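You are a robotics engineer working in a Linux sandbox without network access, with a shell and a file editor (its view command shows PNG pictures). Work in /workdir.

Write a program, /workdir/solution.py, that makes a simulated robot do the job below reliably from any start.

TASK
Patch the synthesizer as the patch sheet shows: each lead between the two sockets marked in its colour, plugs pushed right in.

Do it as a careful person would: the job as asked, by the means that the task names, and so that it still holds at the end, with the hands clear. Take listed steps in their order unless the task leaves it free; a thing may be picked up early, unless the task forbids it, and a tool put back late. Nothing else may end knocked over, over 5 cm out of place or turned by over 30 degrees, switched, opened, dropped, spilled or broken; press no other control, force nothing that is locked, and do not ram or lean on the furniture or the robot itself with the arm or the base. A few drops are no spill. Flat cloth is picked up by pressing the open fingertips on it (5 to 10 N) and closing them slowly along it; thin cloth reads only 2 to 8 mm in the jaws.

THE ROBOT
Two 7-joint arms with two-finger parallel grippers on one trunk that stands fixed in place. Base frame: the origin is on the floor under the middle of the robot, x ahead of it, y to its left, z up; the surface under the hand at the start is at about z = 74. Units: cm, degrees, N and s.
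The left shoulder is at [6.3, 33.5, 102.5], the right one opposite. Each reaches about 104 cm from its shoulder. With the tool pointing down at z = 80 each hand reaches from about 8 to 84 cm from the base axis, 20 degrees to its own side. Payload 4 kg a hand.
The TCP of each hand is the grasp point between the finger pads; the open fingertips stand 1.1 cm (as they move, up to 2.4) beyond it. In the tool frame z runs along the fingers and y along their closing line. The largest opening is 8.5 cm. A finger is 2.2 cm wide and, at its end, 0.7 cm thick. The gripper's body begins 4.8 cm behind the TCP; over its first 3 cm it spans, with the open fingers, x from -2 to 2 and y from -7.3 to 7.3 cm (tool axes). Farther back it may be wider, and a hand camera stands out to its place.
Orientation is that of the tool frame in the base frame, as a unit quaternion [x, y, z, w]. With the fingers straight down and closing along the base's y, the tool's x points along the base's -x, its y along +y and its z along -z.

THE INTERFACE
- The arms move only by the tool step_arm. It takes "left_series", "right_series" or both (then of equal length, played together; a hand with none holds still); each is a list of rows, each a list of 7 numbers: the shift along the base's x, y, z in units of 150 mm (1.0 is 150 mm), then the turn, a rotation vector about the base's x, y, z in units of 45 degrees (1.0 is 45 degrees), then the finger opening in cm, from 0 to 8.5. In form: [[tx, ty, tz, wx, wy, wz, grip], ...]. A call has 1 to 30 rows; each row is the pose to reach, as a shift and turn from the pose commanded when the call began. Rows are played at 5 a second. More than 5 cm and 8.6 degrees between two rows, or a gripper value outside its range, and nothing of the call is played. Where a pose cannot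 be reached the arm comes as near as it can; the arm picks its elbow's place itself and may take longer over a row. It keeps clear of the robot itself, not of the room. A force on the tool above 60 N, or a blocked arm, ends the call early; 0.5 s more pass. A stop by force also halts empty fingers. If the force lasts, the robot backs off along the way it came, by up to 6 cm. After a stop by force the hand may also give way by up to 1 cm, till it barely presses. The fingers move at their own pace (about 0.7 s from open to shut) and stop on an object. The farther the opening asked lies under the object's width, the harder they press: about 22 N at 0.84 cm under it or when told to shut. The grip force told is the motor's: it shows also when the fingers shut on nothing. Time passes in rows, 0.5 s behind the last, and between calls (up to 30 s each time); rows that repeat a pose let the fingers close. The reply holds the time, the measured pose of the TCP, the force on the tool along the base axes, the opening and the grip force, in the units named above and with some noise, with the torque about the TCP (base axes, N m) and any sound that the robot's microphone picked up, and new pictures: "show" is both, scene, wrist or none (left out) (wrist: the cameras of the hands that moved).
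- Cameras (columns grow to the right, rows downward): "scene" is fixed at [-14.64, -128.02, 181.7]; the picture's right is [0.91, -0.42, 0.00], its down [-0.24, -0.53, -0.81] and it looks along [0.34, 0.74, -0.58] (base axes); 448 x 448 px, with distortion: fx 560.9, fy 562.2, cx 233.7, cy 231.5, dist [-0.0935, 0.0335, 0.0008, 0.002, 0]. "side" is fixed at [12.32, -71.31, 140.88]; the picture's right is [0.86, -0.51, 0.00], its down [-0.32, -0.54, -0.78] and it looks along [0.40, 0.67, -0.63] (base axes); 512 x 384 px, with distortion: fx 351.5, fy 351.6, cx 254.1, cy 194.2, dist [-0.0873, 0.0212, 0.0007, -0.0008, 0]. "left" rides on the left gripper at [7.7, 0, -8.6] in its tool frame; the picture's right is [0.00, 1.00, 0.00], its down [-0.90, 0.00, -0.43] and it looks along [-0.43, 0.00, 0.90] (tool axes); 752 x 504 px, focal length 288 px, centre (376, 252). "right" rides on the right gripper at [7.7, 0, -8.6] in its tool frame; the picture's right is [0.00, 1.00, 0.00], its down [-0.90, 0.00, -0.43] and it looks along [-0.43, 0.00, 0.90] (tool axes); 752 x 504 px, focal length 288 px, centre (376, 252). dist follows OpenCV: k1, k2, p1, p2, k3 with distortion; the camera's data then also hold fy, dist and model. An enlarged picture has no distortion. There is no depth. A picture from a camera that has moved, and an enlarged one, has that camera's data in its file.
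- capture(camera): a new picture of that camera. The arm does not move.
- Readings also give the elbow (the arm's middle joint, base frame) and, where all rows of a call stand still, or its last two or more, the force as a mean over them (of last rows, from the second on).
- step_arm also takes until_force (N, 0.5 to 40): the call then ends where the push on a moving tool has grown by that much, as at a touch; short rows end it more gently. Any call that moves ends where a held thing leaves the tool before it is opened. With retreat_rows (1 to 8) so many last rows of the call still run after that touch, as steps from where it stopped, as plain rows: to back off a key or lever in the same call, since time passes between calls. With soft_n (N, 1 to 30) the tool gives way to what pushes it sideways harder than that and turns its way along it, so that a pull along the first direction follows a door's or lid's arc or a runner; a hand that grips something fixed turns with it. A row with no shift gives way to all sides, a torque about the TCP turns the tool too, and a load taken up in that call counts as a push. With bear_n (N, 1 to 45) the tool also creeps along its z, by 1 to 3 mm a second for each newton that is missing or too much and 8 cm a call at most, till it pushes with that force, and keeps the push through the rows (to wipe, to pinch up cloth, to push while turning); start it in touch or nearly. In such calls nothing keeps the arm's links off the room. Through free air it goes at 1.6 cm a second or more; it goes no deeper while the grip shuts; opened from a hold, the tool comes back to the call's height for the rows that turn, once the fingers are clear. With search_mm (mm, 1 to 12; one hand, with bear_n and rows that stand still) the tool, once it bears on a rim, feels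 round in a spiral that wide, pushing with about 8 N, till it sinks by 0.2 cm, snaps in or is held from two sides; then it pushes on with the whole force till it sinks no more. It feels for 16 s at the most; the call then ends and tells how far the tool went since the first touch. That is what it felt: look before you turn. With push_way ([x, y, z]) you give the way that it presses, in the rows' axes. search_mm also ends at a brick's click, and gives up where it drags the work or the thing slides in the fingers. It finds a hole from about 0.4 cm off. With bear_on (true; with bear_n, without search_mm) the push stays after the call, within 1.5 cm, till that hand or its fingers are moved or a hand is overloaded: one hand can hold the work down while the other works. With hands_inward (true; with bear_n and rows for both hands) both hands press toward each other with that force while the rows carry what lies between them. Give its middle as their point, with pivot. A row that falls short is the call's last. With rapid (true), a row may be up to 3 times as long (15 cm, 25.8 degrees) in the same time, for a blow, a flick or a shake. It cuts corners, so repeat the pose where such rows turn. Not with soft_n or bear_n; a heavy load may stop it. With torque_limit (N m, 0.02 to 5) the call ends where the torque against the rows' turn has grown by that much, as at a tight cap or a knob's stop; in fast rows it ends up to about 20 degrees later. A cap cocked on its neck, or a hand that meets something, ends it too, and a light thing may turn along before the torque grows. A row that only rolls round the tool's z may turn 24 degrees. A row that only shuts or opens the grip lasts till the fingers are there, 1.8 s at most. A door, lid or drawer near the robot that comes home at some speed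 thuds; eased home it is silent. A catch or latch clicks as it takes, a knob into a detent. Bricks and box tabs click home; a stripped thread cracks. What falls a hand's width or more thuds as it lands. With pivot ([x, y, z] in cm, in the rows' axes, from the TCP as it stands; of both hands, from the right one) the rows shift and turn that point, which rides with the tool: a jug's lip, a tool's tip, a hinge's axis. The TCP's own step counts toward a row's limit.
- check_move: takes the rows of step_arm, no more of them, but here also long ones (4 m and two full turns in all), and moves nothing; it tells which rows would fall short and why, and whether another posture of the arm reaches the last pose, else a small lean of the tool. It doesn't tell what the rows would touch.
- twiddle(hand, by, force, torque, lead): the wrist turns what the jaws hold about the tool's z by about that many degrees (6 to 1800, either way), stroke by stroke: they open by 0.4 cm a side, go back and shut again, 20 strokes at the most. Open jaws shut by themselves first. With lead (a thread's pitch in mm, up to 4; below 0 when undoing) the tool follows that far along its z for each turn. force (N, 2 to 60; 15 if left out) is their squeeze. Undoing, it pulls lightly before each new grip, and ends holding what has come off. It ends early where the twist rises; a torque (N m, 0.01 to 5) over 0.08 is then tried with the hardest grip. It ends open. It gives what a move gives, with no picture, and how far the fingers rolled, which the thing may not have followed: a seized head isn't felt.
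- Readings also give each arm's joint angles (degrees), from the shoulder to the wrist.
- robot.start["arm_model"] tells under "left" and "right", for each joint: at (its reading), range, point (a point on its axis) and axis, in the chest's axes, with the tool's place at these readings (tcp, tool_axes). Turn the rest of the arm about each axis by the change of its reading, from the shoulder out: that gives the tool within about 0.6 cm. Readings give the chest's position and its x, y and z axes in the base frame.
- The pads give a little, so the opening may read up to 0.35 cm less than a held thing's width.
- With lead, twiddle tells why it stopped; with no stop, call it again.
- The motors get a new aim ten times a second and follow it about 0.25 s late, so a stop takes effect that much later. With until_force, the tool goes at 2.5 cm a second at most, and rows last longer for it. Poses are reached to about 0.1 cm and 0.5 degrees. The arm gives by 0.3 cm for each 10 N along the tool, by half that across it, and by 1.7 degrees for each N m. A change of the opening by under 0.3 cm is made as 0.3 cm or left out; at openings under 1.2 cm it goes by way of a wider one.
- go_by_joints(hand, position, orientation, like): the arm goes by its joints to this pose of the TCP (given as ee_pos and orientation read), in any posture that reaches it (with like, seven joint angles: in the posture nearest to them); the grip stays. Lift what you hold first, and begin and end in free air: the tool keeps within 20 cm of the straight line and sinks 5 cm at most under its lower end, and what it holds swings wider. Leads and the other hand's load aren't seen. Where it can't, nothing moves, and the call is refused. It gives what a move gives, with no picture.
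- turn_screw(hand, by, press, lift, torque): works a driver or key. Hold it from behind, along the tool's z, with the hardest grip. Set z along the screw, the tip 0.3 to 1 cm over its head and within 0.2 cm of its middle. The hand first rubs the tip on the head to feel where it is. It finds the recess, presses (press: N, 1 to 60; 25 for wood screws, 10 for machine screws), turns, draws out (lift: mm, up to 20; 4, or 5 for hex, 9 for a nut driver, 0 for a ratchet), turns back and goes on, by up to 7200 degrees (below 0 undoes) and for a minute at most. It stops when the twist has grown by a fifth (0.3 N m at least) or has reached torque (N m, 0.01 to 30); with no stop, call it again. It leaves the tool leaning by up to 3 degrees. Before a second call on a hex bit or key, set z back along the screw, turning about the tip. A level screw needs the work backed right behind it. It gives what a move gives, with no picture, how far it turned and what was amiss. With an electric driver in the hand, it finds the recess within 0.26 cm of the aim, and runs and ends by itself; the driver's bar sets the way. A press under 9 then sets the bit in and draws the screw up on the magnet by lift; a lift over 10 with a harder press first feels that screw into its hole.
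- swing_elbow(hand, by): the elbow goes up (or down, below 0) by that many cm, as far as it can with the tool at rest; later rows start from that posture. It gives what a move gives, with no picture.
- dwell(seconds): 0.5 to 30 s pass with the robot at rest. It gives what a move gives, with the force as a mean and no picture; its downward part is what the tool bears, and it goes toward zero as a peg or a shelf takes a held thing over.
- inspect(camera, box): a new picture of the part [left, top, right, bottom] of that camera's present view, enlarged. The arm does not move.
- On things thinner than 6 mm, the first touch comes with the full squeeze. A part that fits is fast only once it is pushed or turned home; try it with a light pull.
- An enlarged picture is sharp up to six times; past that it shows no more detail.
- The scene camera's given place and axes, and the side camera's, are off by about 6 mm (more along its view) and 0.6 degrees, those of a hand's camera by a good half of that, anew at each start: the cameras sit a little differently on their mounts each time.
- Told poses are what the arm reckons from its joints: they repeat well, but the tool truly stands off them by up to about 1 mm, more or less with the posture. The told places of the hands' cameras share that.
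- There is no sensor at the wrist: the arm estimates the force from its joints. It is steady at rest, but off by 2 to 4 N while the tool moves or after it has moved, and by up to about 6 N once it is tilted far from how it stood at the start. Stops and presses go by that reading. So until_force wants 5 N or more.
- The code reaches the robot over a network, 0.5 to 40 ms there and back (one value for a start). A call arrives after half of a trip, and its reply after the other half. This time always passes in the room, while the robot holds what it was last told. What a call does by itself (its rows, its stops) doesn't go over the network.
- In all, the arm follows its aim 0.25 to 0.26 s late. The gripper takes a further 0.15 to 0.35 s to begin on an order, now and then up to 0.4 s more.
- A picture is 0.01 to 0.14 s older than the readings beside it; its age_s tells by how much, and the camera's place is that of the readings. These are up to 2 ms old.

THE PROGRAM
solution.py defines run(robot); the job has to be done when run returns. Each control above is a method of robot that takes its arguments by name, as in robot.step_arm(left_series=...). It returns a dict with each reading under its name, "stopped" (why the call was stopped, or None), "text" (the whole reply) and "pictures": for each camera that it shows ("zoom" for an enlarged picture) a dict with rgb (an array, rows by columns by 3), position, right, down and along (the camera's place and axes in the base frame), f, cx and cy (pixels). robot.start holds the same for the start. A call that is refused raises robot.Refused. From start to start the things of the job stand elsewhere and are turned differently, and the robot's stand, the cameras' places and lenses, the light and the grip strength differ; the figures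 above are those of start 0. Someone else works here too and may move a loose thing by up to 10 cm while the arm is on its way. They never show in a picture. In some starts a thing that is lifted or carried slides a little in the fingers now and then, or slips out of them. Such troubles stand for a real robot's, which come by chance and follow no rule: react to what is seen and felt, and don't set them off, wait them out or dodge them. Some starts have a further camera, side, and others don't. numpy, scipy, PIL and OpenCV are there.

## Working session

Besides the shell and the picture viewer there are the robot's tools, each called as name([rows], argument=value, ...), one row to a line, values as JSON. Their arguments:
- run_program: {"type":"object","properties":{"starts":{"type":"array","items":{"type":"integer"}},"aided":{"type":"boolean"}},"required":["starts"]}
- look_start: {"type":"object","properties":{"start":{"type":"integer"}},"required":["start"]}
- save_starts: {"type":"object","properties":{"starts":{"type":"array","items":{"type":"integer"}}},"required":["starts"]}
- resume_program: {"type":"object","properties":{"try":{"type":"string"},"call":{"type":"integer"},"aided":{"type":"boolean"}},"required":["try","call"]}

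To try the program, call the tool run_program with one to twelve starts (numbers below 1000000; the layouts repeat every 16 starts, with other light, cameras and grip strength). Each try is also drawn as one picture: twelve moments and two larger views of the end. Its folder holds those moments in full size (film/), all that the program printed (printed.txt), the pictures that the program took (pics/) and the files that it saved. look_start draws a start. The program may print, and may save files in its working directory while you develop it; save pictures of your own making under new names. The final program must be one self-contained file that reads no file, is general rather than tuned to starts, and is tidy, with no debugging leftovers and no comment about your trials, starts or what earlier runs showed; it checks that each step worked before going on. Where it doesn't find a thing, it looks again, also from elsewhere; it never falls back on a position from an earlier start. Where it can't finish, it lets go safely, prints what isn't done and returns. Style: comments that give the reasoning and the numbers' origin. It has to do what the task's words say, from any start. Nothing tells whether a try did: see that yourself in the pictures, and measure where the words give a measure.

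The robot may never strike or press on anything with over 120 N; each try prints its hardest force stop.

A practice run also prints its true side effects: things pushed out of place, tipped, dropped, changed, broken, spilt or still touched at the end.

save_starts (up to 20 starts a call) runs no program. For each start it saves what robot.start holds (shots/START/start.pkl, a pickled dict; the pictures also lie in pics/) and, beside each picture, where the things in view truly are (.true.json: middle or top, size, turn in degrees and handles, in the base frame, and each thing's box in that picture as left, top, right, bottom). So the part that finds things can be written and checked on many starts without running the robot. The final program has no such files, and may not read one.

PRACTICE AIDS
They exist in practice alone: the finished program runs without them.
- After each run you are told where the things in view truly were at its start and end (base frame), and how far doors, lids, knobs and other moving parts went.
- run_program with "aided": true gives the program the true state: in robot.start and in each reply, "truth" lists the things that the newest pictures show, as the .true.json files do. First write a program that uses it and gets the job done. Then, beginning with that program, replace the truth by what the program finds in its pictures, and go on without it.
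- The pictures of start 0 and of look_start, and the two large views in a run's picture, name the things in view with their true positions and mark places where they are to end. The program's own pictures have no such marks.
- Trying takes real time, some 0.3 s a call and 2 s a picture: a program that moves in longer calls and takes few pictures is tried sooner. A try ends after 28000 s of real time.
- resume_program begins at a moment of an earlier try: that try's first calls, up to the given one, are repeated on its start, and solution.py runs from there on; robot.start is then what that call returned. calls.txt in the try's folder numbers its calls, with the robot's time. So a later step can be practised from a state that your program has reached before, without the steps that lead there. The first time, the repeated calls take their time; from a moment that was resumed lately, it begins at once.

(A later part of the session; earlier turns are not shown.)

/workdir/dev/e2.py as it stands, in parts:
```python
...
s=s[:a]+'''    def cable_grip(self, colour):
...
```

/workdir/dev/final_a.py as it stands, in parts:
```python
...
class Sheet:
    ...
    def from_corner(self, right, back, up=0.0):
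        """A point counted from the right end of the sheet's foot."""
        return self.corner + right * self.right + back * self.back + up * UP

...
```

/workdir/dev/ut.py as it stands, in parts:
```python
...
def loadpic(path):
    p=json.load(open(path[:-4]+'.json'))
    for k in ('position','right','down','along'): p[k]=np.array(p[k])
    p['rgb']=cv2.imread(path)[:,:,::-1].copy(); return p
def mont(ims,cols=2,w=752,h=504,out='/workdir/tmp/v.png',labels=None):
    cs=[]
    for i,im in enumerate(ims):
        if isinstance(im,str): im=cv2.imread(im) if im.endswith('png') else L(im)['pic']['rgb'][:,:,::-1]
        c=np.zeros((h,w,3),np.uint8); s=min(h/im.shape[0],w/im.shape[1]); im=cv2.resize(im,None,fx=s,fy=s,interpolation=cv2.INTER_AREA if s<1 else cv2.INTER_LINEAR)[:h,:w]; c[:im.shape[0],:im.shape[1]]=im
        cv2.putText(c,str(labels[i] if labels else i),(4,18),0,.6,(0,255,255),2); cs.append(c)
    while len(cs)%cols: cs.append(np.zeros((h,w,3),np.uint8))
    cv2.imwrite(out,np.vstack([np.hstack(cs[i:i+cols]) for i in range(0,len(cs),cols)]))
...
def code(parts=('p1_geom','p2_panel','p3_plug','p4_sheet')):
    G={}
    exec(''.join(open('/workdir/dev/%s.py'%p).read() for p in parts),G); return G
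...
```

View /workdir/runs/052_start91/film.png

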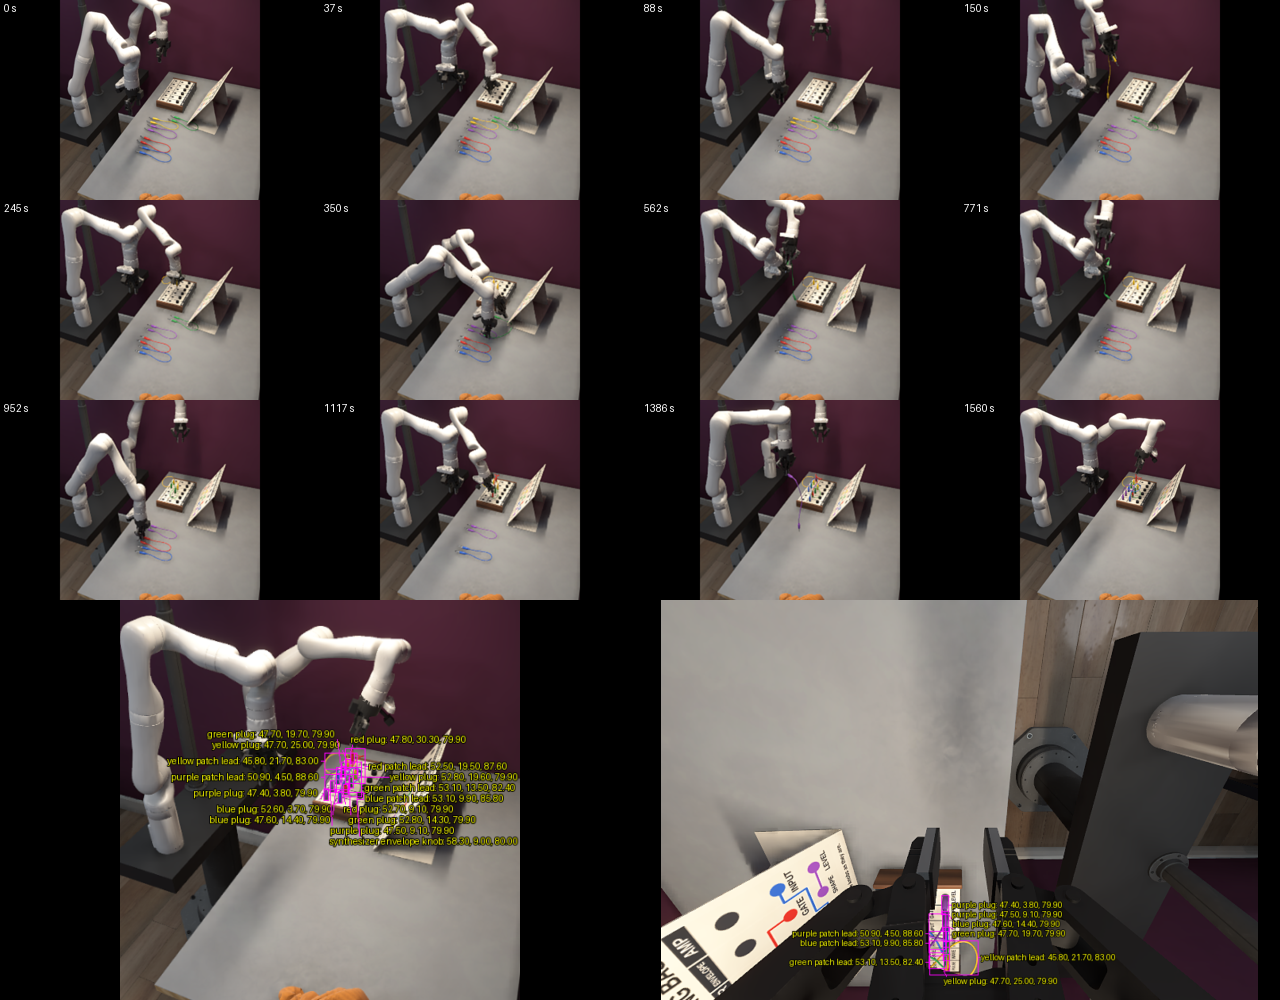

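```bash
cd /workdir/dev; cat > stand.py <<'EOF'
import sys
from ut import *
G=code()
for pre in sys.argv[1:]:
  for run in sorted(glob.glob('/workdir/runs/%s*'%pre)):
    out=[]
    for f in sorted(glob.glob(run+'/pics/*_left.png'),key=lambda x:int(os.path.basename(x).split('_')[0])):
        p=loadpic(f)
        if p['along'][0]<0.4: continue
        r=G['read_sheet'](G['View'](p),74,45)
        if r: s=r[0]; out.append((int(os.path.basename(f).split('_')[0]),s.from_corner(-20.5,7)[:2],G['bearing'](s.back),r[1]))
    a=out[0]; print(run[-7:],len(out),'readings; moved %.1f cm, turned %.0f'%(np.linalg.norm(out[-1][1]-a[1]),out[-1][2]-a[2]),{k[0]:sorted(v) for k,v in a[3].items()}=={'r':[(0,0),(4,1)],'y':[(1,0),(2,1)],'g':[(2,0),(3,1)],'b':[(3,0),(5,1)],'p':[(4,0),(5,0)]})
EOF
python3 stand.py 052; python3 - <<'EOF'
from ut import *
fs=sorted([x for x in glob.glob('/workdir/runs/052_start92/pics/*.png') if 118<=int(os.path.basename(x).split('_')[0])<=215],key=lambda x:int(os.path.basename(x).split('_')[0]))
mont(fs[:20],5,270,200,labels=[os.path.basename(f)[:-4] for f in fs])
EOF
```

```text
start81 2 readings; moved 0.1 cm, turned -0 True
start82 1 readings; moved 0.0 cm, turned 0 True
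start83 2 readings; moved 0.1 cm, turned -0 True
start84 1 readings; moved 0.0 cm, turned 0 True
start85 1 readings; moved 0.0 cm, turned 0 True
start86 1 readings; moved 0.0 cm, turned 0 True
start87 3 readings; moved 5.3 cm, turned 14 True
start88 1 readings; moved 0.0 cm, turned 0 True
start89 3 readings; moved 0.0 cm, turned 0 True
start90 1 readings; moved 0.0 cm, turned 0 True
start91 3 readings; moved 2.8 cm, turned 8 True
start92 1 readings; moved 0.0 cm, turned 0 True
```

View /workdir/tmp/v.png

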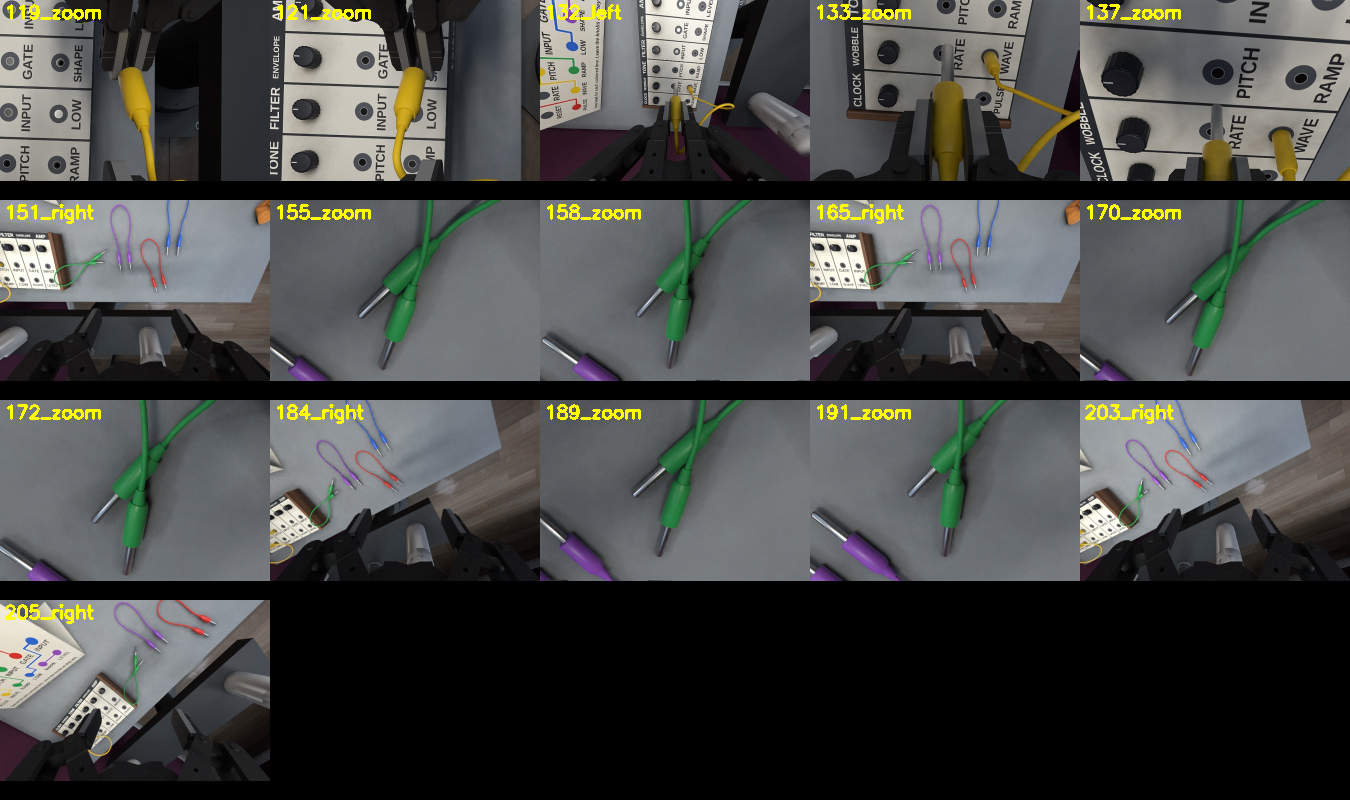

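```bash
cd /workdir/dev; for d in ../runs/0[3-5]*; do n=${d##*start}; case $((n%16)) in 7|9|11) if [ -f $d/log.txt ] && grep -q "^  haul" $d/log.txt; then echo -n "$(basename $d) L$((n%16)): "; grep "^  sheet" $d/log.txt | sed 's/  sheet //' | awk '{printf "%s ", $0; printf "| "}' | sed -E 's/([0-9]\.[0-9])[0-9]+/\1/g; s/ +/ /g' | cut -c1-200; echo; fi;; esac; done; python3 - <<'EOF'
from ut import *
run='/workdir/runs/052_start87'
fs=sorted([x for x in glob.glob(run+'/pics/*.png') if 140<=int(os.path.basename(x).split('_')[0])<=235],key=lambda x:int(os.path.basename(x).split('_')[0]))
print([os.path.basename(f) for f in fs])
fs=[f for f in fs if 'zoom' not in f][:6]
mont(fs,2,660,440,labels=[os.path.basename(f)[:-4] for f in fs])
EOF
```

```text
036_start11 L11: [ 69.8 -10.0 74. ] -6.2 | [ 69.0 -10.7 74.0] -6.1 | 

036_start27 L11: [ 68.9 -11.1 74. ] -5.3 | [ 69.4 -10.8 73.9] -5.5 | 

036_start39 L7: [57.2 2.7 74. ] -9.9 | [57.5 2.8 74.0] -9.9 | [56.3 -0.1 74.0] 3.5 | 

036_start43 L11: [ 69.4 -11.3 74. ] -5.8 | [ 69.3 -10.8 73.9] -5.9 | 

037_start11 L11: [ 69.8 -10.0 74. ] -6.1 {'green'} | [ 69.1 -10.7 74.0] -6.2 {'green'} | [ 69.2 -10.7 74.0] 0.5 set() | 

037_start27 L11: [ 68.9 -11.1 74. ] -5.3 {'green'} | [ 69.3 -10.8 74. ] -5.4 {'green'} | [ 69.6 -10.9 74. ] 2.8 set() | 

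037_start39 L7: [57.3 2.7 74. ] -9.9 {'green'} | [57.5 2.7 74.0] -10.0 {'green'} | [57.2 2.3 74.0] 3.8 set() | 

037_start43 L11: [ 69.5 -11.2 74. ] -5.8 {'green'} | [ 69.3 -10.7 73.9] -5.9 {'green'} | [ 69.3 -10.9 73.9] 1.6 set() | 

045_start55 L7: [57.1 2.8 74. ] -10.3 {'green'} | [57.4 2.7 73.9] -10.3 {'green'} | [57.1 2.0 73.9] 3.7 set() | 

045_start57 L9: [61.2 -1.0 74. ] -1.7 set() | [61.2 -1.0 74.0] -1.8 {'green'} | [61.2 -1.0 74.0] -1.8 set() | 

045_start59 L11: [ 69.1 -10.9 74. ] -5.5 {'green'} | [ 69.4 -10.8 74.0] -5.6 {'green'} | [ 69.6 -10.7 74.0] 1.6 set() | 

['153_right.png', '158_left.png', '162_right.png', '168_zoom.png', '170_zoom.png', '224_left.png', '228_right.png', '232_zoom.png', '234_zoom.png']
```

View /workdir/tmp/v.png

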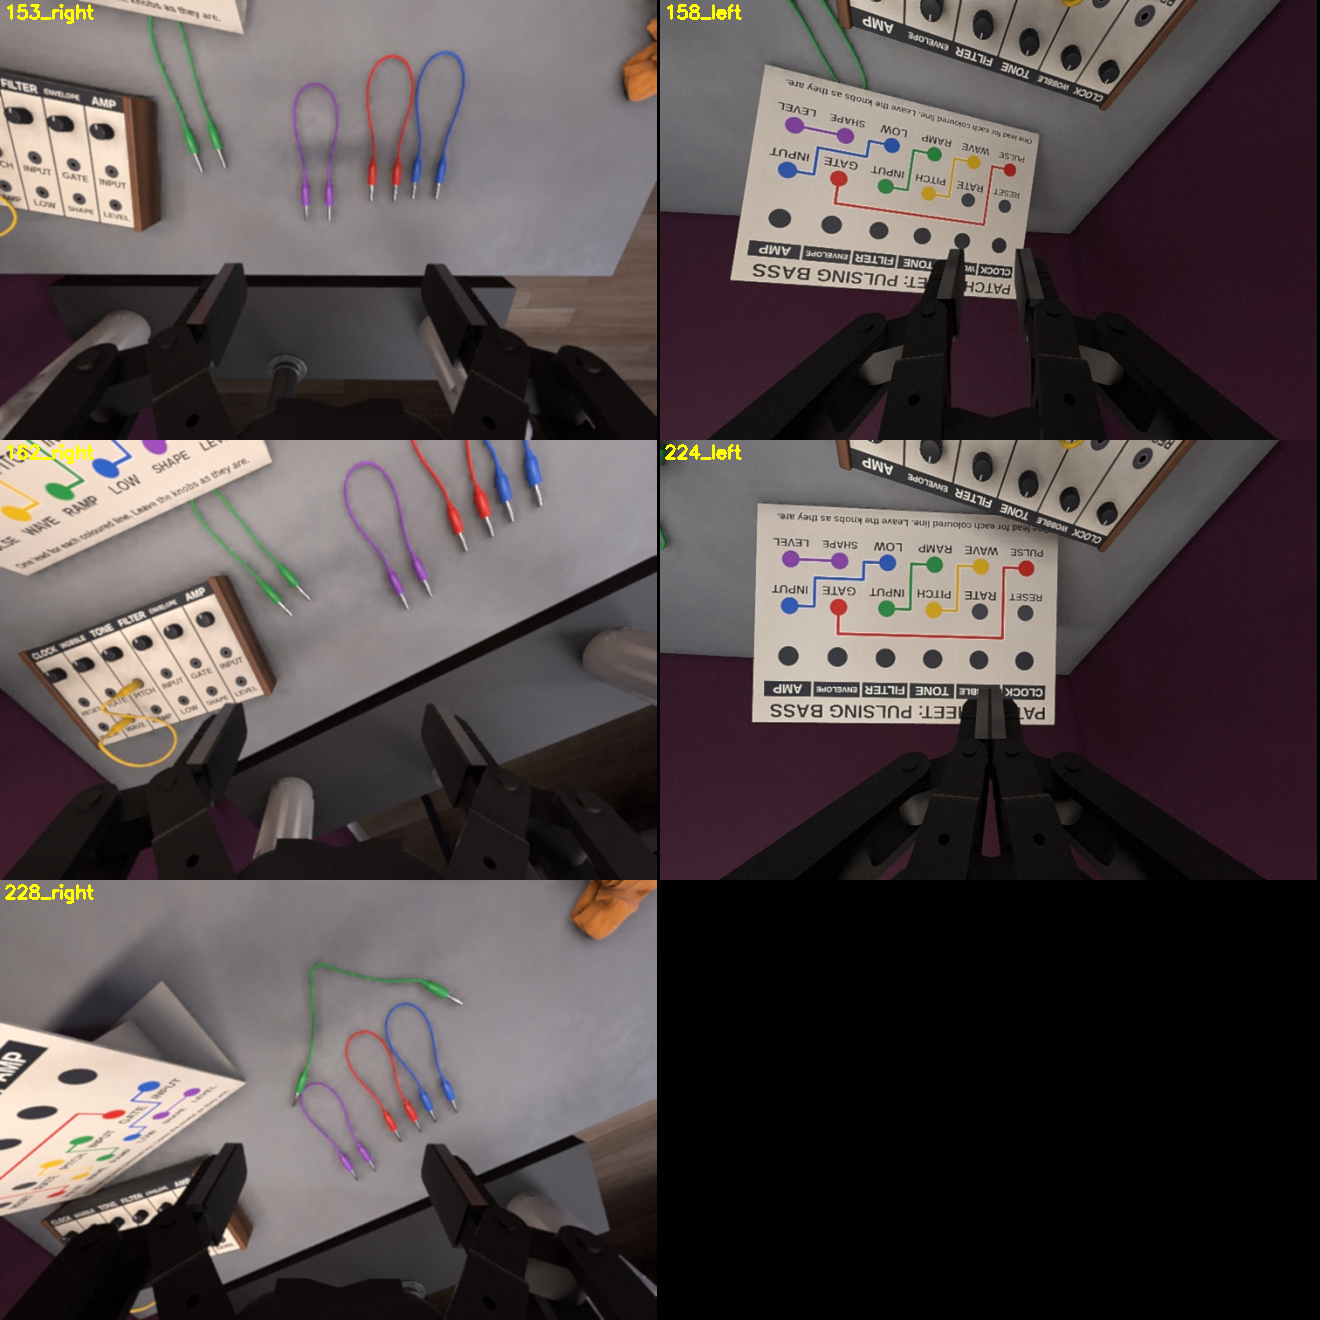

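```bash
cd /workdir/dev; python3 - <<'EOF'
from ut import *
run='/workdir/runs/052_start91'
fs=sorted([x for x in glob.glob(run+'/pics/*.png') if 215<=int(os.path.basename(x).split('_')[0])<=375],key=lambda x:int(os.path.basename(x).split('_')[0]))
print(len(fs))
mont(fs[:30],6,225,165,labels=[os.path.basename(f)[:-4] for f in fs])
EOF
python3 tl.py 045_start55 045_start57 045_start59 037 | grep -i "start\|GREEN" | cut -c1-330
```

```text
29
/045_start55 survey 
  GREEN: pick ho1 catch P1 frontNone s p ho2 P2 p 
/045_start57 survey 
  GREEN: pick ho1 catch P1 s p ho2 P2 p 
/045_start59 survey 
  GREEN: pick ho1 catch askew53@41 askew52@-69 P1 p ho2 P2 p 
/037_start11 
  GREEN: pick pick lift
/037_start27 
  GREEN: pick pick lift
/037_start39 
  GREEN: pick pick lift
/037_start43 
  GREEN: pick pick lift
```

View /workdir/tmp/v.png

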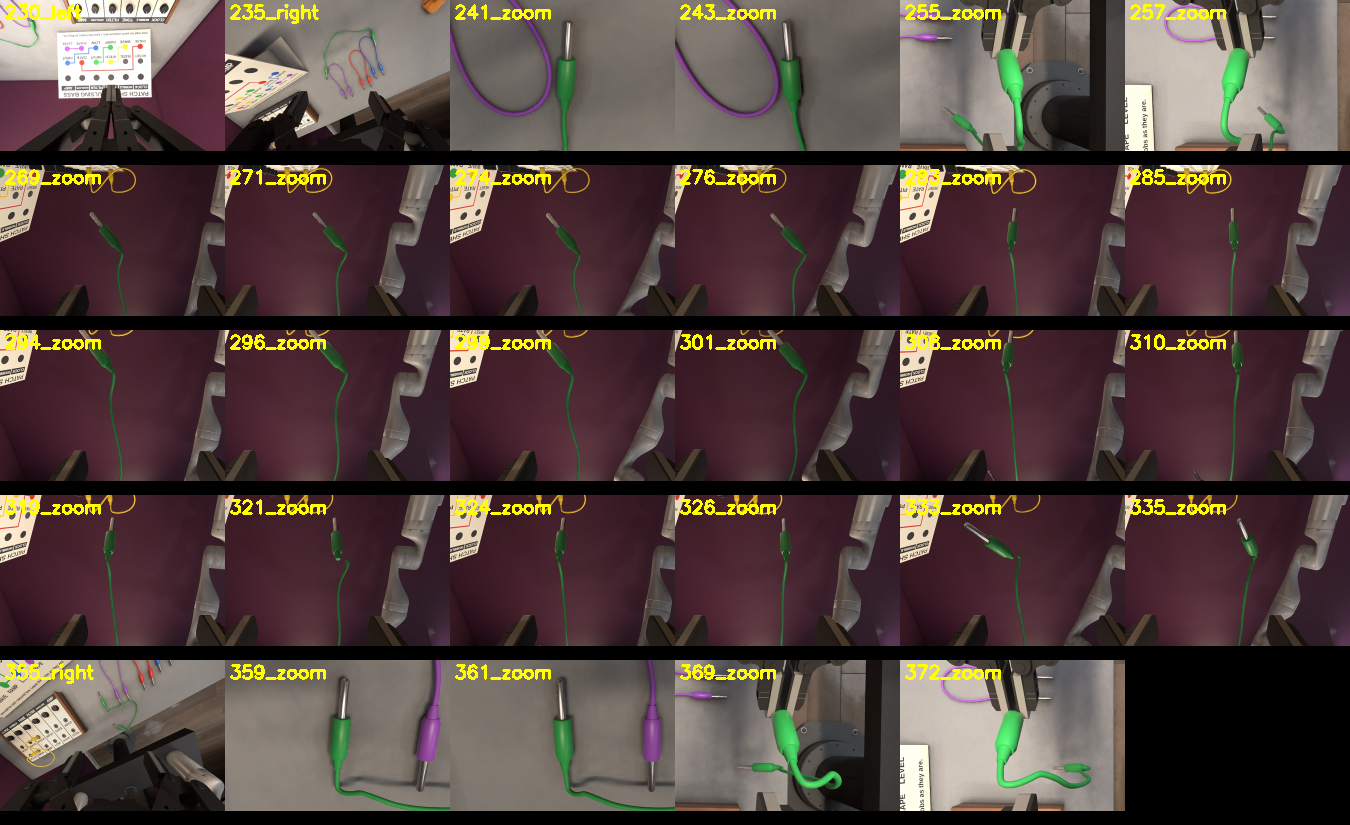

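```bash
cd /workdir/dev; wc -l p*.py; cat p6_task.py
```

```text
   19 p0_head.py
  139 p1_geom.py
  166 p2_panel.py
  265 p3_plug.py
  112 p4_sheet.py
  272 p5_hand.py
  954 p6_task.py
 1927 total


# ---------------------------------------------------------------------------
# The job
# ---------------------------------------------------------------------------
# Where the pads take a plug (cm from its tip). On the pin the 2.2 cm wide finger
# stays clear of the barrel. On the barrel the fingertips end 0.5 cm behind its
# face, so that they stay off the panel when the plug is right in.
GRIP_ON_PIN, GRIP_ON_BARREL = 1.35, 5.3
PAD = 1.2               # a point well within the pads, along the tool from the TCP
SLANT = 20.0            # the barrel crosses the left tool's axis, so the cable passes the palm
GIVING = (90.0, 45.0)   # the right hand's yaw and lean that turn the tail up toward the left hand
DANGLING = 160.0        # the left hand's yaw while the free plug hangs below it
HANGING = 34.5          # from the held plug's tail down to the free plug's tip
# Failures allowed to a step before the grip is changed, to a lead before the
# next one gets its turn, and to the whole job; and rounds over all the leads.
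STEP_TRIES, LEAD_TRIES, JOB_TRIES, ROUNDS = 3, 12, 40, 3


class Job:
    """What is known of the table, and the steps that patch a lead."""

    def __init__(self, robot):
        self.rig = Rig(robot)
        self.left, self.right = Hand(self.rig, "left"), Hand(self.rig, "right")
        self.table = TABLE_Z
        self.panel = self.sheet = None
        self.patch = {}         # colour: its two sockets, in the order of plugging
        self.plugs = {}         # socket: the colour of the plug that is in it
        self.raised = []        # the sockets whose plugs did not look right in
        self.left_at = {}       # colour: where its lead last lay on the table
        self.trapped = set()    # the colours whose cables run in under the sheet
        self.retry = 0          # how often the present step has failed
        self.failures = 0       # how often any step has failed

    def choice(self, *options):
        """The first option at first, and another each time that the step has failed."""
        return options[self.retry % len(options)]

    # ----- Looking round -----------------------------------------------------
    def survey(self):
        left, right = self.left, self.right
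        for hand in (right, left):
            hand.travel(hand.position, hand.eased(hand.yaw, hand.position), hand.lean)
            hand.unwind()
            hand.travel(np.append(hand.position[:2], self.table + 38), hand.yaw)
        right.travel(np.array([46, -35, self.table + 38]), 100)
        self.locate_panel()
        self.read_patch()
        self.touch_panel()
        self.panel = self.calibrate(left, [(45, -10, 32), (90, 25, 28), (180, 0, 24),
                                           (215, 10, 28)], doubt=[3, 3, 0.05, 3])
        self.park_left()
        self.calibrate(right, [(100, 30, 32), (140, 20, 25), (110, 35, 23)], doubt=[0.1] * 4)

    def locate_panel(self):
        """It may stand anywhere in view, facing the robot more or less."""
        z = self.table + PANEL_HEIGHT
        for x, y in np.roll([(42, 22), (48, 8), (45, 36), (42, -5)], -self.retry, 0):
            place = np.array([x, y, self.table + 39])
            self.left.travel(place, self.left.eased(0, place))
            view = self.left.look()
            below = Panel([x - 2, y + 8, z], 0)
            self.panel = find_panel(view, z, below, 32, np.arange(-60, 61, 4), {})
            if self.panel and len(find_rings(view, self.panel)) >= 8:
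                return
        raise Trouble("the synthesizer was not found")

    def sight_sheet(self):
        """Find where the sheet stands and what it traps; returns what is marked on it."""
        for back, right, lean in ((9, 16, 35), (5, 10, 35), (6, 23, 30), (0, 15, 42), (14, 19, 25)):
            place = self.panel.point(right, back, 29)
            stop = bearing(place - self.left.shoulder)      # of the wrist
            self.left.travel(place, max(self.panel.yaw, stop + 10), lean)
            view = self.left.look()
            reading = read_sheet(view, self.table, 45)
            if reading:
                self.sheet, marks = reading
                self.trapped = {colour for colour in marks if self.sheet.traps(view, colour)}
                LOG('  sheet', self.sheet.corner, bearing(self.sheet.back), self.trapped)
                return marks
        raise Trouble("the patch sheet could not be read")

    def read_patch(self):
        """Each lead gets its left plug first, so that its cable trails behind the
        left hand, and the leads follow from left to right."""
        pairs = {colour: sorted(pair) for colour, pair in self.sight_sheet().items()}
        self.patch = dict(sorted(pairs.items(), key=lambda item: (item[1][1][0], item[1][0])))

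    def touch_panel(self):
        """Feel the panel's height with shut fingers, midway between four sockets."""
        left = self.left
        left.grip = 0
        left.travel(self.panel.point(3.5 * COLUMN_PITCH, ROW_PITCH / 2, 14), 150)
        left.shift(-9 * UP, touch=6)
        touched = not left.shift(-4 * UP, pace=0.15, touch=5)
        height = left.position[2] - FINGERTIP
        left.shift(6 * UP)
        left.grip = 8.5
        left.shift(8 * UP)
        LOG('  touch', height)
        if not touched or abs(height - self.panel.origin[2]) > 1.5:
            raise Trouble("the panel was not felt where it was seen")
        self.panel.origin[2] = height
        self.table = height - PANEL_HEIGHT

    def calibrate(self, hand, attitudes, doubt):
        """Find how a hand's camera is seated; returns the panel as it sees it."""
        sightings = []
        for yaw, lean, distance in attitudes:
            view = hand.aim(self.panel.point(15, ROW_PITCH / 2), yaw, lean, distance)
            # Near the known place only: a cropped view might match a column off.
            _, panel = match_panel(view, self.panel.origin[2], self.panel.middle(), 2.5,
                                   self.panel.yaw + np.arange(-4, 4.1))
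            rings = find_rings(view, panel, 0.9)
            if len(rings) >= 6:
                sightings.append((view.picture, rings))
        if len(sightings) < len(attitudes) - 1:
            raise Trouble(f"the {hand.name} camera saw too few sockets")
        mount, panel, misfit = calibrate(sightings, self.panel, doubt)
        LOG('  mount', hand.name, mount.round(5).tolist(), panel.origin, panel.yaw, misfit)
        if misfit > 1.0 or np.linalg.norm(mount[:3]) > 2.0:
            raise Trouble("the pictures of the panel disagree")
        hand.mount = mount
        return panel

    def follow_panel(self):
        """The synthesizer is light: a cable or a person may have moved it, by
        10 cm at most. Returns how far its sockets have gone."""
        for hand in (self.left, self.right):
            panel = find_panel(hand.look(), self.panel.origin[2], self.panel, 12,
                               np.arange(-32, 33, 4), self.plugs)
            if panel is not None:
                break
        else:
            raise Trouble("the synthesizer's sockets were not seen")
        gone = max(np.linalg.norm(panel.socket(s) - self.panel.socket(s)) for s in SOCKETS)
        LOG('  panel', gone)
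        if gone > 0.25:     # less is within one picture's error
            self.panel = panel
        return gone

    def station(self):
        """Where leads change hands: over the table beside the synthesizer, so
        that a lead that slips falls where it can be picked up again."""
        edge = min(self.panel.point(CASE[1], back)[1] for back in CASE[2:])
        return np.array([np.clip(self.panel.middle()[0] - 2, 40, 44), edge - 14, self.table + 38])

    def park_left(self):
        self.left.travel(self.panel.point(2, 3, 36), 110)

    def make_room(self, point):
        """The left hand keeps 22 cm to the left of where the right one is to work."""
        if self.left.position[1] < point[1] + 22:
            self.left.travel(np.array([40, point[1] + 27, self.table + 41]), 110)

    def park_right(self):
        self.right.travel(self.station() + (0, -16, -4), GIVING[0])

    # ----- Picking a lead up -------------------------------------------------
    def look_down(self, area, yaw):
        self.right.grip = 8.5
        self.right.unwind()
        return self.right.aim(np.append(area[:2], self.table), yaw, -5, 42)

    def areas(self, colour):
        """Where to look, and with which yaw: where the lead was left, then all over the table."""
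        looks = [(self.station()[:2] + (x, y), yaw) for x, y, yaw in np.roll(
            [(0, -12, 180), (-4, -30, 150), (2, 4, 130), (14, -14, 200), (0, 22, 130)],
            -(self.retry // 2), 0)]
        return [(self.left_at[colour], 150)] + looks if colour in self.left_at else looks

    def scan(self, colour, area, yaw):
        """The loose plugs of a colour round a point, each with the level that it
        lies on; the most accessible comes first."""
        view = self.look_down(area, yaw)
        found = [(score - self.awkwardness(view, plug, level), plug, level)
                 for level in (self.table, self.panel.origin[2])
                 for score, plug in find_plugs(view, colour, level, area, 35)
                 if self.is_loose(view, plug, level)]
        LOG('  found', [(round(float(s), 2), p.tip, round(bearing(p.axis))) for s, p, _ in found])
        return [entry[1:] for entry in sorted(found, key=lambda entry: -entry[0])]

    def seek(self, colour):
        for area, yaw in self.areas(colour):
            if found := self.scan(colour, area, yaw):
                return self.choice(*found)
        raise Trouble("no loose plug was found")

    def is_loose(self, view, plug, level):
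        """Neither print on the sheet, nor in a socket, nor beside a knob."""
        pin = plug.at(GRIP_ON_PIN)
        if self.sheet.hides(view, plug.middle()) or self.astride(plug, level) is None:
            return False
        if level == self.table:
            return self.panel.outside(pin) > 2
        return self.panel.outside(pin) < 0 and self.panel.local(pin)[1] < KNOB_ROW - 4

    def awkwardness(self, view, plug, level):
        """A penalty for cables under the fingers, a close case and a leaning grip."""
        footprint = lattice(plug.at(GRIP_ON_PIN), np.cross(UP, plug.axis), plug.axis,
                            np.linspace(-1.9, 1.9, 20), np.linspace(-1.3, 1.0, 12))
        clutter = sum(view.sample(mask, footprint).mean() for mask in colour_masks(view).values())
        return (4 * clutter + 0.1 * np.clip(8 - self.panel.outside(plug.tip), 0, 8)
                + 0.02 * abs(self.astride(plug, level)[4]))

    def astride(self, plug, level, at=GRIP_ON_PIN):
        """The right hand's pose astride a lying plug, camera on the tip's side.
        It leans only as far as the elbow needs; None if that does not help."""
        yaw = self.right.wound(bearing(-plug.axis), plug.tip)
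        for lean in (0, -4, 4, -8, 8, -12, 12, -16, 16, -20, 20):
            # The fingertips reach 0.55 cm past the plug's axis, 0.15 short of the table.
            place = plug.at(at) - (FINGERTIP - 0.55) * attitude(yaw, lean)[:, 2]
            place[2] = max(place[2], level + 0.1 + finger_drop(lean))
            pose = self.right.pose(place, yaw, lean)
            if self.right.reaches(pose):
                return pose
        return None

    def grasp(self, colour, plug, level, at):
        """Look closely at a lying plug and take it by its pin or its barrel."""
        right = self.right
        radius = PIN_RADIUS if at < PIN_END else BARREL_RADIUS
        grip = self.astride(plug, level)
        self.make_room(grip)
        right.grip = 2 * radius + 1.6       # narrow enough to pass the plug beside it
        yaw = right.eased(grip[3], grip[:3])
        right.go(right.within_reach(right.pose([*grip[:2], level + 30], yaw, 0)), spare=2)
        views = []
        for side in (-5, 5):
            place = grip[:3] + 18 * UP + side * heading(yaw + 90)
            right.go(right.within_reach(right.pose(place, yaw, grip[4])), spare=2)
            views.append(right.look_closely(plug.middle(), 6))
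        plug, score = fit_plug(views, colour, plug, lying(level, 0.4, 0.15), gates=WIDE_GATES)
        LOG('  plug', plug.tip, plug.axis, score); TRUTH(colour, plug)
        grip = self.astride(plug, level, at)
        if score < 0.4 or grip is None:
            raise Trouble("the plug was not seen again from close by")
        grip[3] = wrap(grip[3], right.yaw - 180)
        right.go(grip + (0, 0, 6, 0, 0))
        right.go(grip + (0, 0, 2, 0, 0), touch=7)
        right.go(grip, pace=0.4, touch=6)
        if right.position[2] > grip[2] + 0.3:
            raise Trouble("the fingers came down on something")
        if not right.shuts_on(radius):
            right.let_go()
            raise Trouble("the fingers did not shut on the plug")
        return plug

    def pick(self, colour):
        self.park_left()
        plug, level = self.seek(colour)
        # A lead lies folded in two, so it reaches 15 cm beyond its plugs' tails.
        if colour in self.trapped or self.sheet.distance(plug.at(PLUG_END + 8)) < 10:
            self.park_right()
            self.sight_sheet()
            self.park_left()
            if colour in self.trapped:
                self.pull_free(colour, plug)
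                self.park_left()
                plug, level = self.seek(colour)
        plug = self.grasp(colour, plug, level, GRIP_ON_PIN)
        self.right.hold(plug, GRIP_ON_PIN)
        self.left_at[colour] = plug.at(PLUG_END)[:2]

    def pull_free(self, colour, near):
        """A cable under the sheet is wedged between the board and its base, far
        tighter than the light stand holds to the table. So the left hand stops
        the stand while the right draws the cable out along the foot."""
        right, sheet = self.right, self.sheet
        found = self.scan(colour, near.middle() + (-6, -4, 0), 150)
        if not found:
            raise Trouble("the trapped lead was not seen again")
        plug, level = max(found, key=lambda entry: entry[0].tip @ sheet.right)
        plug = self.grasp(colour, plug, level, GRIP_ON_BARREL)
        # Round the left hand, then on until the cable must be out. The last leg
        # points a little backward, so that the pull passes close to the stop.
        path = [sheet.from_corner(*place, 4.3) for place in ((12, -10), (20, 1.5), (35, 3.5))]
        try:
            right.shift(1.8 * UP)
            reach = (plug.tip - sheet.corner) @ sheet.back / (plug.axis @ sheet.back)
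            if (plug.at(reach) - sheet.corner) @ sheet.right > -1:
                # This strand passes beside the stand. The other is held 4.5 cm
                # from the corner at most, and its slack makes room for the left hand.
< truncated lines 294-634 >
...w()

    def push(self, hole):
        """Down until the fingertips are all but on the panel. That is 0.7 cm past
        home, which the arm's give (0.3 cm for 10 N) turns into a firm push that
        cannot grow hard. Returns whether the plug was heard to snap in."""
        left = self.left
        left.move([*left.position[:2], hole[2] + finger_drop(left.lean) + 0.1], pace=0.25, touch=40)
        LOG('  pushed', hole[2] - left.plug.tip[2])
        return self.rig.heard("snap")

    def push_home(self, hole):
        """Without a snap the plug is askew or has slid in the fingers. Let go,
        it is stood upright by its socket, ready for a new grip."""
        left = self.left
        for _ in range(3):
            if self.push(hole):
                return True
            left.set_grip(2.5)
            left.go(self.upright(hole - 1.5 * UP, left.yaw), pace=1)
            if left.set_grip(0) < BARREL_RADIUS:
                break
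        return False

    def withdraw(self):
        """Take the left hand up and out of the loops. A tall loop can catch on
        the palm or a knuckle. Then the hand comes down until it just clears the
        knobs, and steps aside so that the slack loop springs off."""
        left = self.left
        level = self.panel.origin[2]
        low = left.pose()
        low[2] += max(0, level + KNOB_HEIGHT + 0.4 - left.lowest)
        # With a plug in the hand the cable may allow no more than 13 cm.
        height = level + (24 if left.held is None else 13)
        for step, way, twist in ((0, 0, 0), (5, 0, 0), (5, 180, 0), (5, 90, 40), (5, -90, -40),
                                 (8, 45, -40), (8, -45, 40), (8, 135, 40), (8, -135, -40)):
            if step:
                LOG('  unhook', step, way, twist)
                left.move([*left.position[:2], low[2]], touch=10)
                left.go(low, touch=10)
                aside = np.append(step * heading(low[3] + way), (twist, 0))
                left.go(low + aside, pace=0.5, touch=8)
            if left.shift(-5 * left.axes[:, 2], touch=8):
                if left.go(left.within_reach(left.pose([*left.position[:2], height])), touch=8):
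                    return
        raise Stuck("the left hand is caught in a loop")

    # ----- When a step fails -------------------------------------------------
    def release_free_end(self, colour):
        """The catch in reverse: the right hand's plug is left hanging below the left hand."""
        left, right = self.left, self.right
        below = right.pose(self.station() + (-3, -6, -14), *GIVING)
        if not self.rig.move({left: self.dangling_pose(DANGLING), right: below}, touch=10, spare=2):
            raise Trouble(f"the {colour} lead is caught on something")
        right.let_go()
        right.shift(-8 * right.axes[:, 2])

    def give_back(self, colour):
        """A hand-over in reverse, so that the plug can be sighted and gripped anew.
        The middle of the pads leaves room for a plug that has turned by 25 degrees."""
        left, right = self.left, self.right
        if self.filled(colour):
            pin = self.waiting_pose(self.patch[colour][0])[:3]
        else:
            self.lift(left)
            self.park_right()
            pin = self.station()
        lean = self.upright(pin, 0)[4] + GIVING[1] - 90
        place = pin - attitude(GIVING[0], lean) @ left.held.at(GRIP_ON_PIN)
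        if not left.move(place, GIVING[0], lean, touch=9):
            raise Trouble("the way back to the right hand is blocked")
        right.grip = 4.0
        guess = left.plug.turned(left.position, turn(left.axes[:, 1], self.choice(0, 20, -20)))
        self.take_pin(guess, GIVING[1], 0.5)
        left.let_go()
        left.shift(-8 * left.axes[:, 2])

    def grip_standing(self, colour, socket):
        """Take a plug that stands in its socket with the left hand."""
        left = self.left
        yaw = self.way_in(colour, socket)
        self.park_right()
        left.grip = 3.0
        left.travel(self.panel.socket(socket) + 24 * UP, yaw)
        self.follow_panel()
        plug = seated(self.panel.socket(socket))
        along = attitude(yaw, SLANT)[:, 2]
        place = plug.at(GRIP_ON_BARREL) - PAD * along
        left.move(place - 7 * along, yaw, SLANT, touch=10)
        if not (left.move(place, pace=0.6, touch=9) and left.shuts_on(BARREL_RADIUS)):
            left.let_go()
            raise Trouble("the plug in the socket could not be gripped")
        left.hold(plug, GRIP_ON_BARREL)

    def unplug(self, colour):
        """The other plug has fallen, perhaps among the others. Pulling this one
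        out again lets the lead hang free, as after the first hand-over."""
        socket = self.filled(colour)[0]
        self.grip_standing(colour, socket)
        out = False
        try:
            out = self.left.shift(4.5 * UP, pace=0.3, touch=35)
        finally:
            if out or self.rig.heard("pop"):
                del self.plugs[socket]
            else:
                self.left.let_go()
        if socket in self.plugs:
            raise Trouble("the plug does not come out")

    def press_again(self, colour, socket):
        """Push on a plug that has been drawn part of the way out."""
        self.grip_standing(colour, socket)
        self.push(self.panel.socket(socket))
        self.left.let_go()
        self.withdraw()

    def lay_down(self, colour, hand):
        """Put a hanging lead on the table beside the case. The free plug lands first,
        and the hand goes on by 12 cm on the way down, so that the plugs lie apart.
        The right hand reaches the lead's old place, which is clear of other leads."""
        self.lift(hand)
        spot = self.station() * (1, 1, 0) + self.table * UP
        if hand is self.right:
            spot[1] = min(spot[1], self.left_at[colour][1])
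        hand.travel(spot + (-3, 0, HANGING + 3), 180)
        hand.shift(-10 * UP, touch=8)
        hand.move(spot + (9, 0, 3 + hand.position[2] - hand.lowest), touch=8)
        hand.shift(-2.5 * UP, pace=0.5, touch=6)
        hand.let_go()
        self.left_at[colour] = spot[:2]
        hand.shift(28 * UP, touch=10)

    def cable_grip(self, colour):
        """The right hand's pose astride a loose lead's cable, fingertips on the table."""
        for area, yaw in self.areas(colour):
            view = self.look_down(area, yaw)
            for strand in find_strands(view, colour, self.table, area, 25):
                # Either way round will do; this one keeps the wrist off its stop.
                strand.axis *= -np.sign(strand.axis @ heading(160))
                grip = self.astride(strand, self.table - 0.1, 0)
                if (grip is not None and self.panel.outside(strand.tip) > 4
                        and self.sheet.distance(strand.tip) > 5
                        and not self.sheet.hides(view, strand.tip)):
                    LOG('  strand', grip)
                    return grip
        raise Trouble("no loose cable was found")

    def spread(self, colour):
        """Neither plug can be taken as they lie, perhaps one on the other. So the
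        lead is lifted by its cable and laid out anew."""
        right = self.right
        self.park_left()
        grip = self.cable_grip(colour)
        self.left_at[colour] = grip[:2]
        self.make_room(grip)
        right.grip = 3.5
        right.travel(grip[:3] + 18 * UP, *grip[3:])
        right.go(grip + (0, 0, 2, 0, 0), touch=7)
        right.go(grip, pace=0.4, touch=6)
        try:
            if right.set_grip(0) < CABLE_RADIUS / 2:
                raise Trouble("the fingers missed the cable")
            self.lay_down(colour, right)
        finally:
            right.let_go()

    def back_off(self):
        """After a failed step: note what has slipped, and lift low hands clear."""
        left, right = self.left, self.right
        for hand in (left, right):
            hand.rest(4)
            hand.mind_elbow()
            if hand.slipped:
                hand.let_go()
        level = self.panel.origin[2]
        if left.held is not None and left.lowest < level:   # its pin may stick in a socket
            left.shift((level + 1 - left.lowest) * UP, pace=0.5, touch=25)
        if left.position[2] < level + 12:
            self.withdraw()
        if right.held is None and right.position[2] < self.table + 28:
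            right.shift(-8 * right.axes[:, 2])
            above = np.append(right.position[:2], self.table + 30)
            right.travel(above, right.yaw, min(right.lean, 45))
        for hand in (left, right):
            if hand.held is None:
                hand.unwind()

    def start_afresh(self, colour):
        """A step keeps failing with this grip, or as the lead lies. So change that."""
        holding = [hand for hand in (self.left, self.right) if hand.held is not None]
        if self.next_step(colour) in (self.plug_first, self.plug_second):
            self.left.strained = True
        elif len(holding) == 2:
            self.right.let_go()
        elif holding and self.filled(colour):
            holding[0].let_go()     # it hangs on its cable
            self.back_off()
        elif holding:
            (self.park_right if holding[0] is self.left else self.park_left)()
            self.lay_down(colour, holding[0])
        elif not self.filled(colour) and colour not in self.trapped:
            self.spread(colour)

    # ----- The whole ---------------------------------------------------------
    def filled(self, colour):
        return [socket for socket in self.patch[colour] if socket in self.plugs]

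    def unfinished(self):
        return [colour for colour in self.patch if len(self.filled(colour)) < 2]

    def next_step(self, colour):
        """What follows from which hands hold a plug and how many plugs are in."""
        plugs_in = len(self.filled(colour))
        if plugs_in == 2:
            return None
        if self.left.held is not None:
            if self.left.strained:
                return self.give_back if self.right.held is None else self.release_free_end
            if plugs_in:
                return self.plug_second
            return self.catch if self.right.held is None else self.plug_first
        if self.right.held is not None:
            return self.hand_over_second if plugs_in else self.hand_over_first
        return self.unplug if plugs_in else self.pick

    def attempt(self, step, *arguments):
        """Whether a step worked; if not, say why. A fit that breaks down on a
        poor picture is a failed step like any other."""
        try:
            LOG('STEP', *arguments, step.__name__)
            step(*arguments)
        except (Trouble, ValueError, cv2.error) as trouble:
            LOG('TROUBLE', *arguments, trouble)
            print("Setback:", *arguments[:1], f"{step.__name__}: {trouble}.")
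            self.failures += 1
            return False
        return True

    def patch_lead(self, colour):
        failures = collections.Counter()
        while ((step := self.next_step(colour)) and failures.total() < LEAD_TRIES
               and self.failures < JOB_TRIES):
            self.retry = failures[step]
            if not self.attempt(step, colour):
                failures[step] += 1
                self.attempt(self.back_off)
                if self.next_step(colour) == step and failures[step] % STEP_TRIES == 0:
                    if not self.attempt(self.start_afresh, colour):
                        self.attempt(self.back_off)
        self.empty_hands(colour)

    def empty_hands(self, colour):
        """Put down a lead that could not be patched; let go only if that fails too."""
        for _ in range(5):
            if self.left.held is not None or self.right.held is not None:
                self.attempt(self.start_afresh, colour)
        for hand in (self.left, self.right):
            if hand.held is not None:
                self.attempt(hand.let_go)

    def inspect(self):
        """Look at every plug again, since a later cable may have tugged at it.
        Cables hide some from any one side, so the hand goes round until it has
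        seen each barrel meet the panel. Sockets found empty are struck off."""
        self.park_right()
        self.left.grip = 8.5
        self.park_left()
        self.follow_panel()
        doubtful, bare = set(self.plugs), set()
        for yaw in np.roll([150, 60, 200, 105, 30, 175], -self.retry):
            if not doubtful:
                break
            spot = np.mean([self.panel.socket(socket) for socket in doubtful], 0)
            self.left.aim(spot, yaw, 22, 36)
            view = self.left.look_closely(spot, 14)
            for socket in sorted(doubtful):
                colour, hole = self.plugs[socket], self.panel.socket(socket)
                front = barrel_front(view, colour, seated(hole))
                # From a clear side, a plug that is right in reads 0.1 cm high at most.
                if front is not None and -0.25 < front - PIN_END < 0.15:
                    doubtful.remove(socket)
                elif find_ring(view, hole) is not None and not stands_in(view, colour, hole):
                    bare.add(socket)
            LOG('  gaps', yaw, doubtful, bare)
        for socket in doubtful & bare:
            del self.plugs[socket]
        self.raised = sorted(doubtful - bare)

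    def patch_all(self):
        """Patch, inspect and mend, until nothing is amiss or the rounds are used up.
        Returns whether the last inspection could be made."""
        for rounds in range(ROUNDS):
            for socket in self.raised:
                if not self.attempt(self.press_again, self.plugs[socket], socket):
                    self.attempt(self.left.let_go)
                    self.attempt(self.back_off)
            for colour in self.unfinished():
                self.patch_lead(colour)
            self.retry = rounds
            inspected = self.attempt(self.inspect)
            if inspected and not self.raised and not self.unfinished():
                break
            self.attempt(self.back_off)
        return inspected


def run(robot):
    job = Job(robot)
    for retry in range(4):
        job.retry = retry
        if job.attempt(job.survey):
            break
    else:
        print("Not done: the synthesizer and its patch sheet could not be made out.")
        return
    amiss = []
    try:
        if not job.patch_all():
            amiss.append("the plugs could not be checked at the end")
    except Stuck as reason:
        amiss.append(reason)
        for hand in (job.left, job.right):
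            job.attempt(hand.let_go)
    amiss += [f"the {colour} lead is not patched" for colour in job.unfinished()]
    amiss += [f"a {job.plugs[socket]} plug does not look right in" for socket in job.raised]
    for what in amiss:
        print(f"Not done: {what}.")
    if not amiss:
        print(f"Done: {len(job.patch)} leads are patched as the sheet shows.")
```

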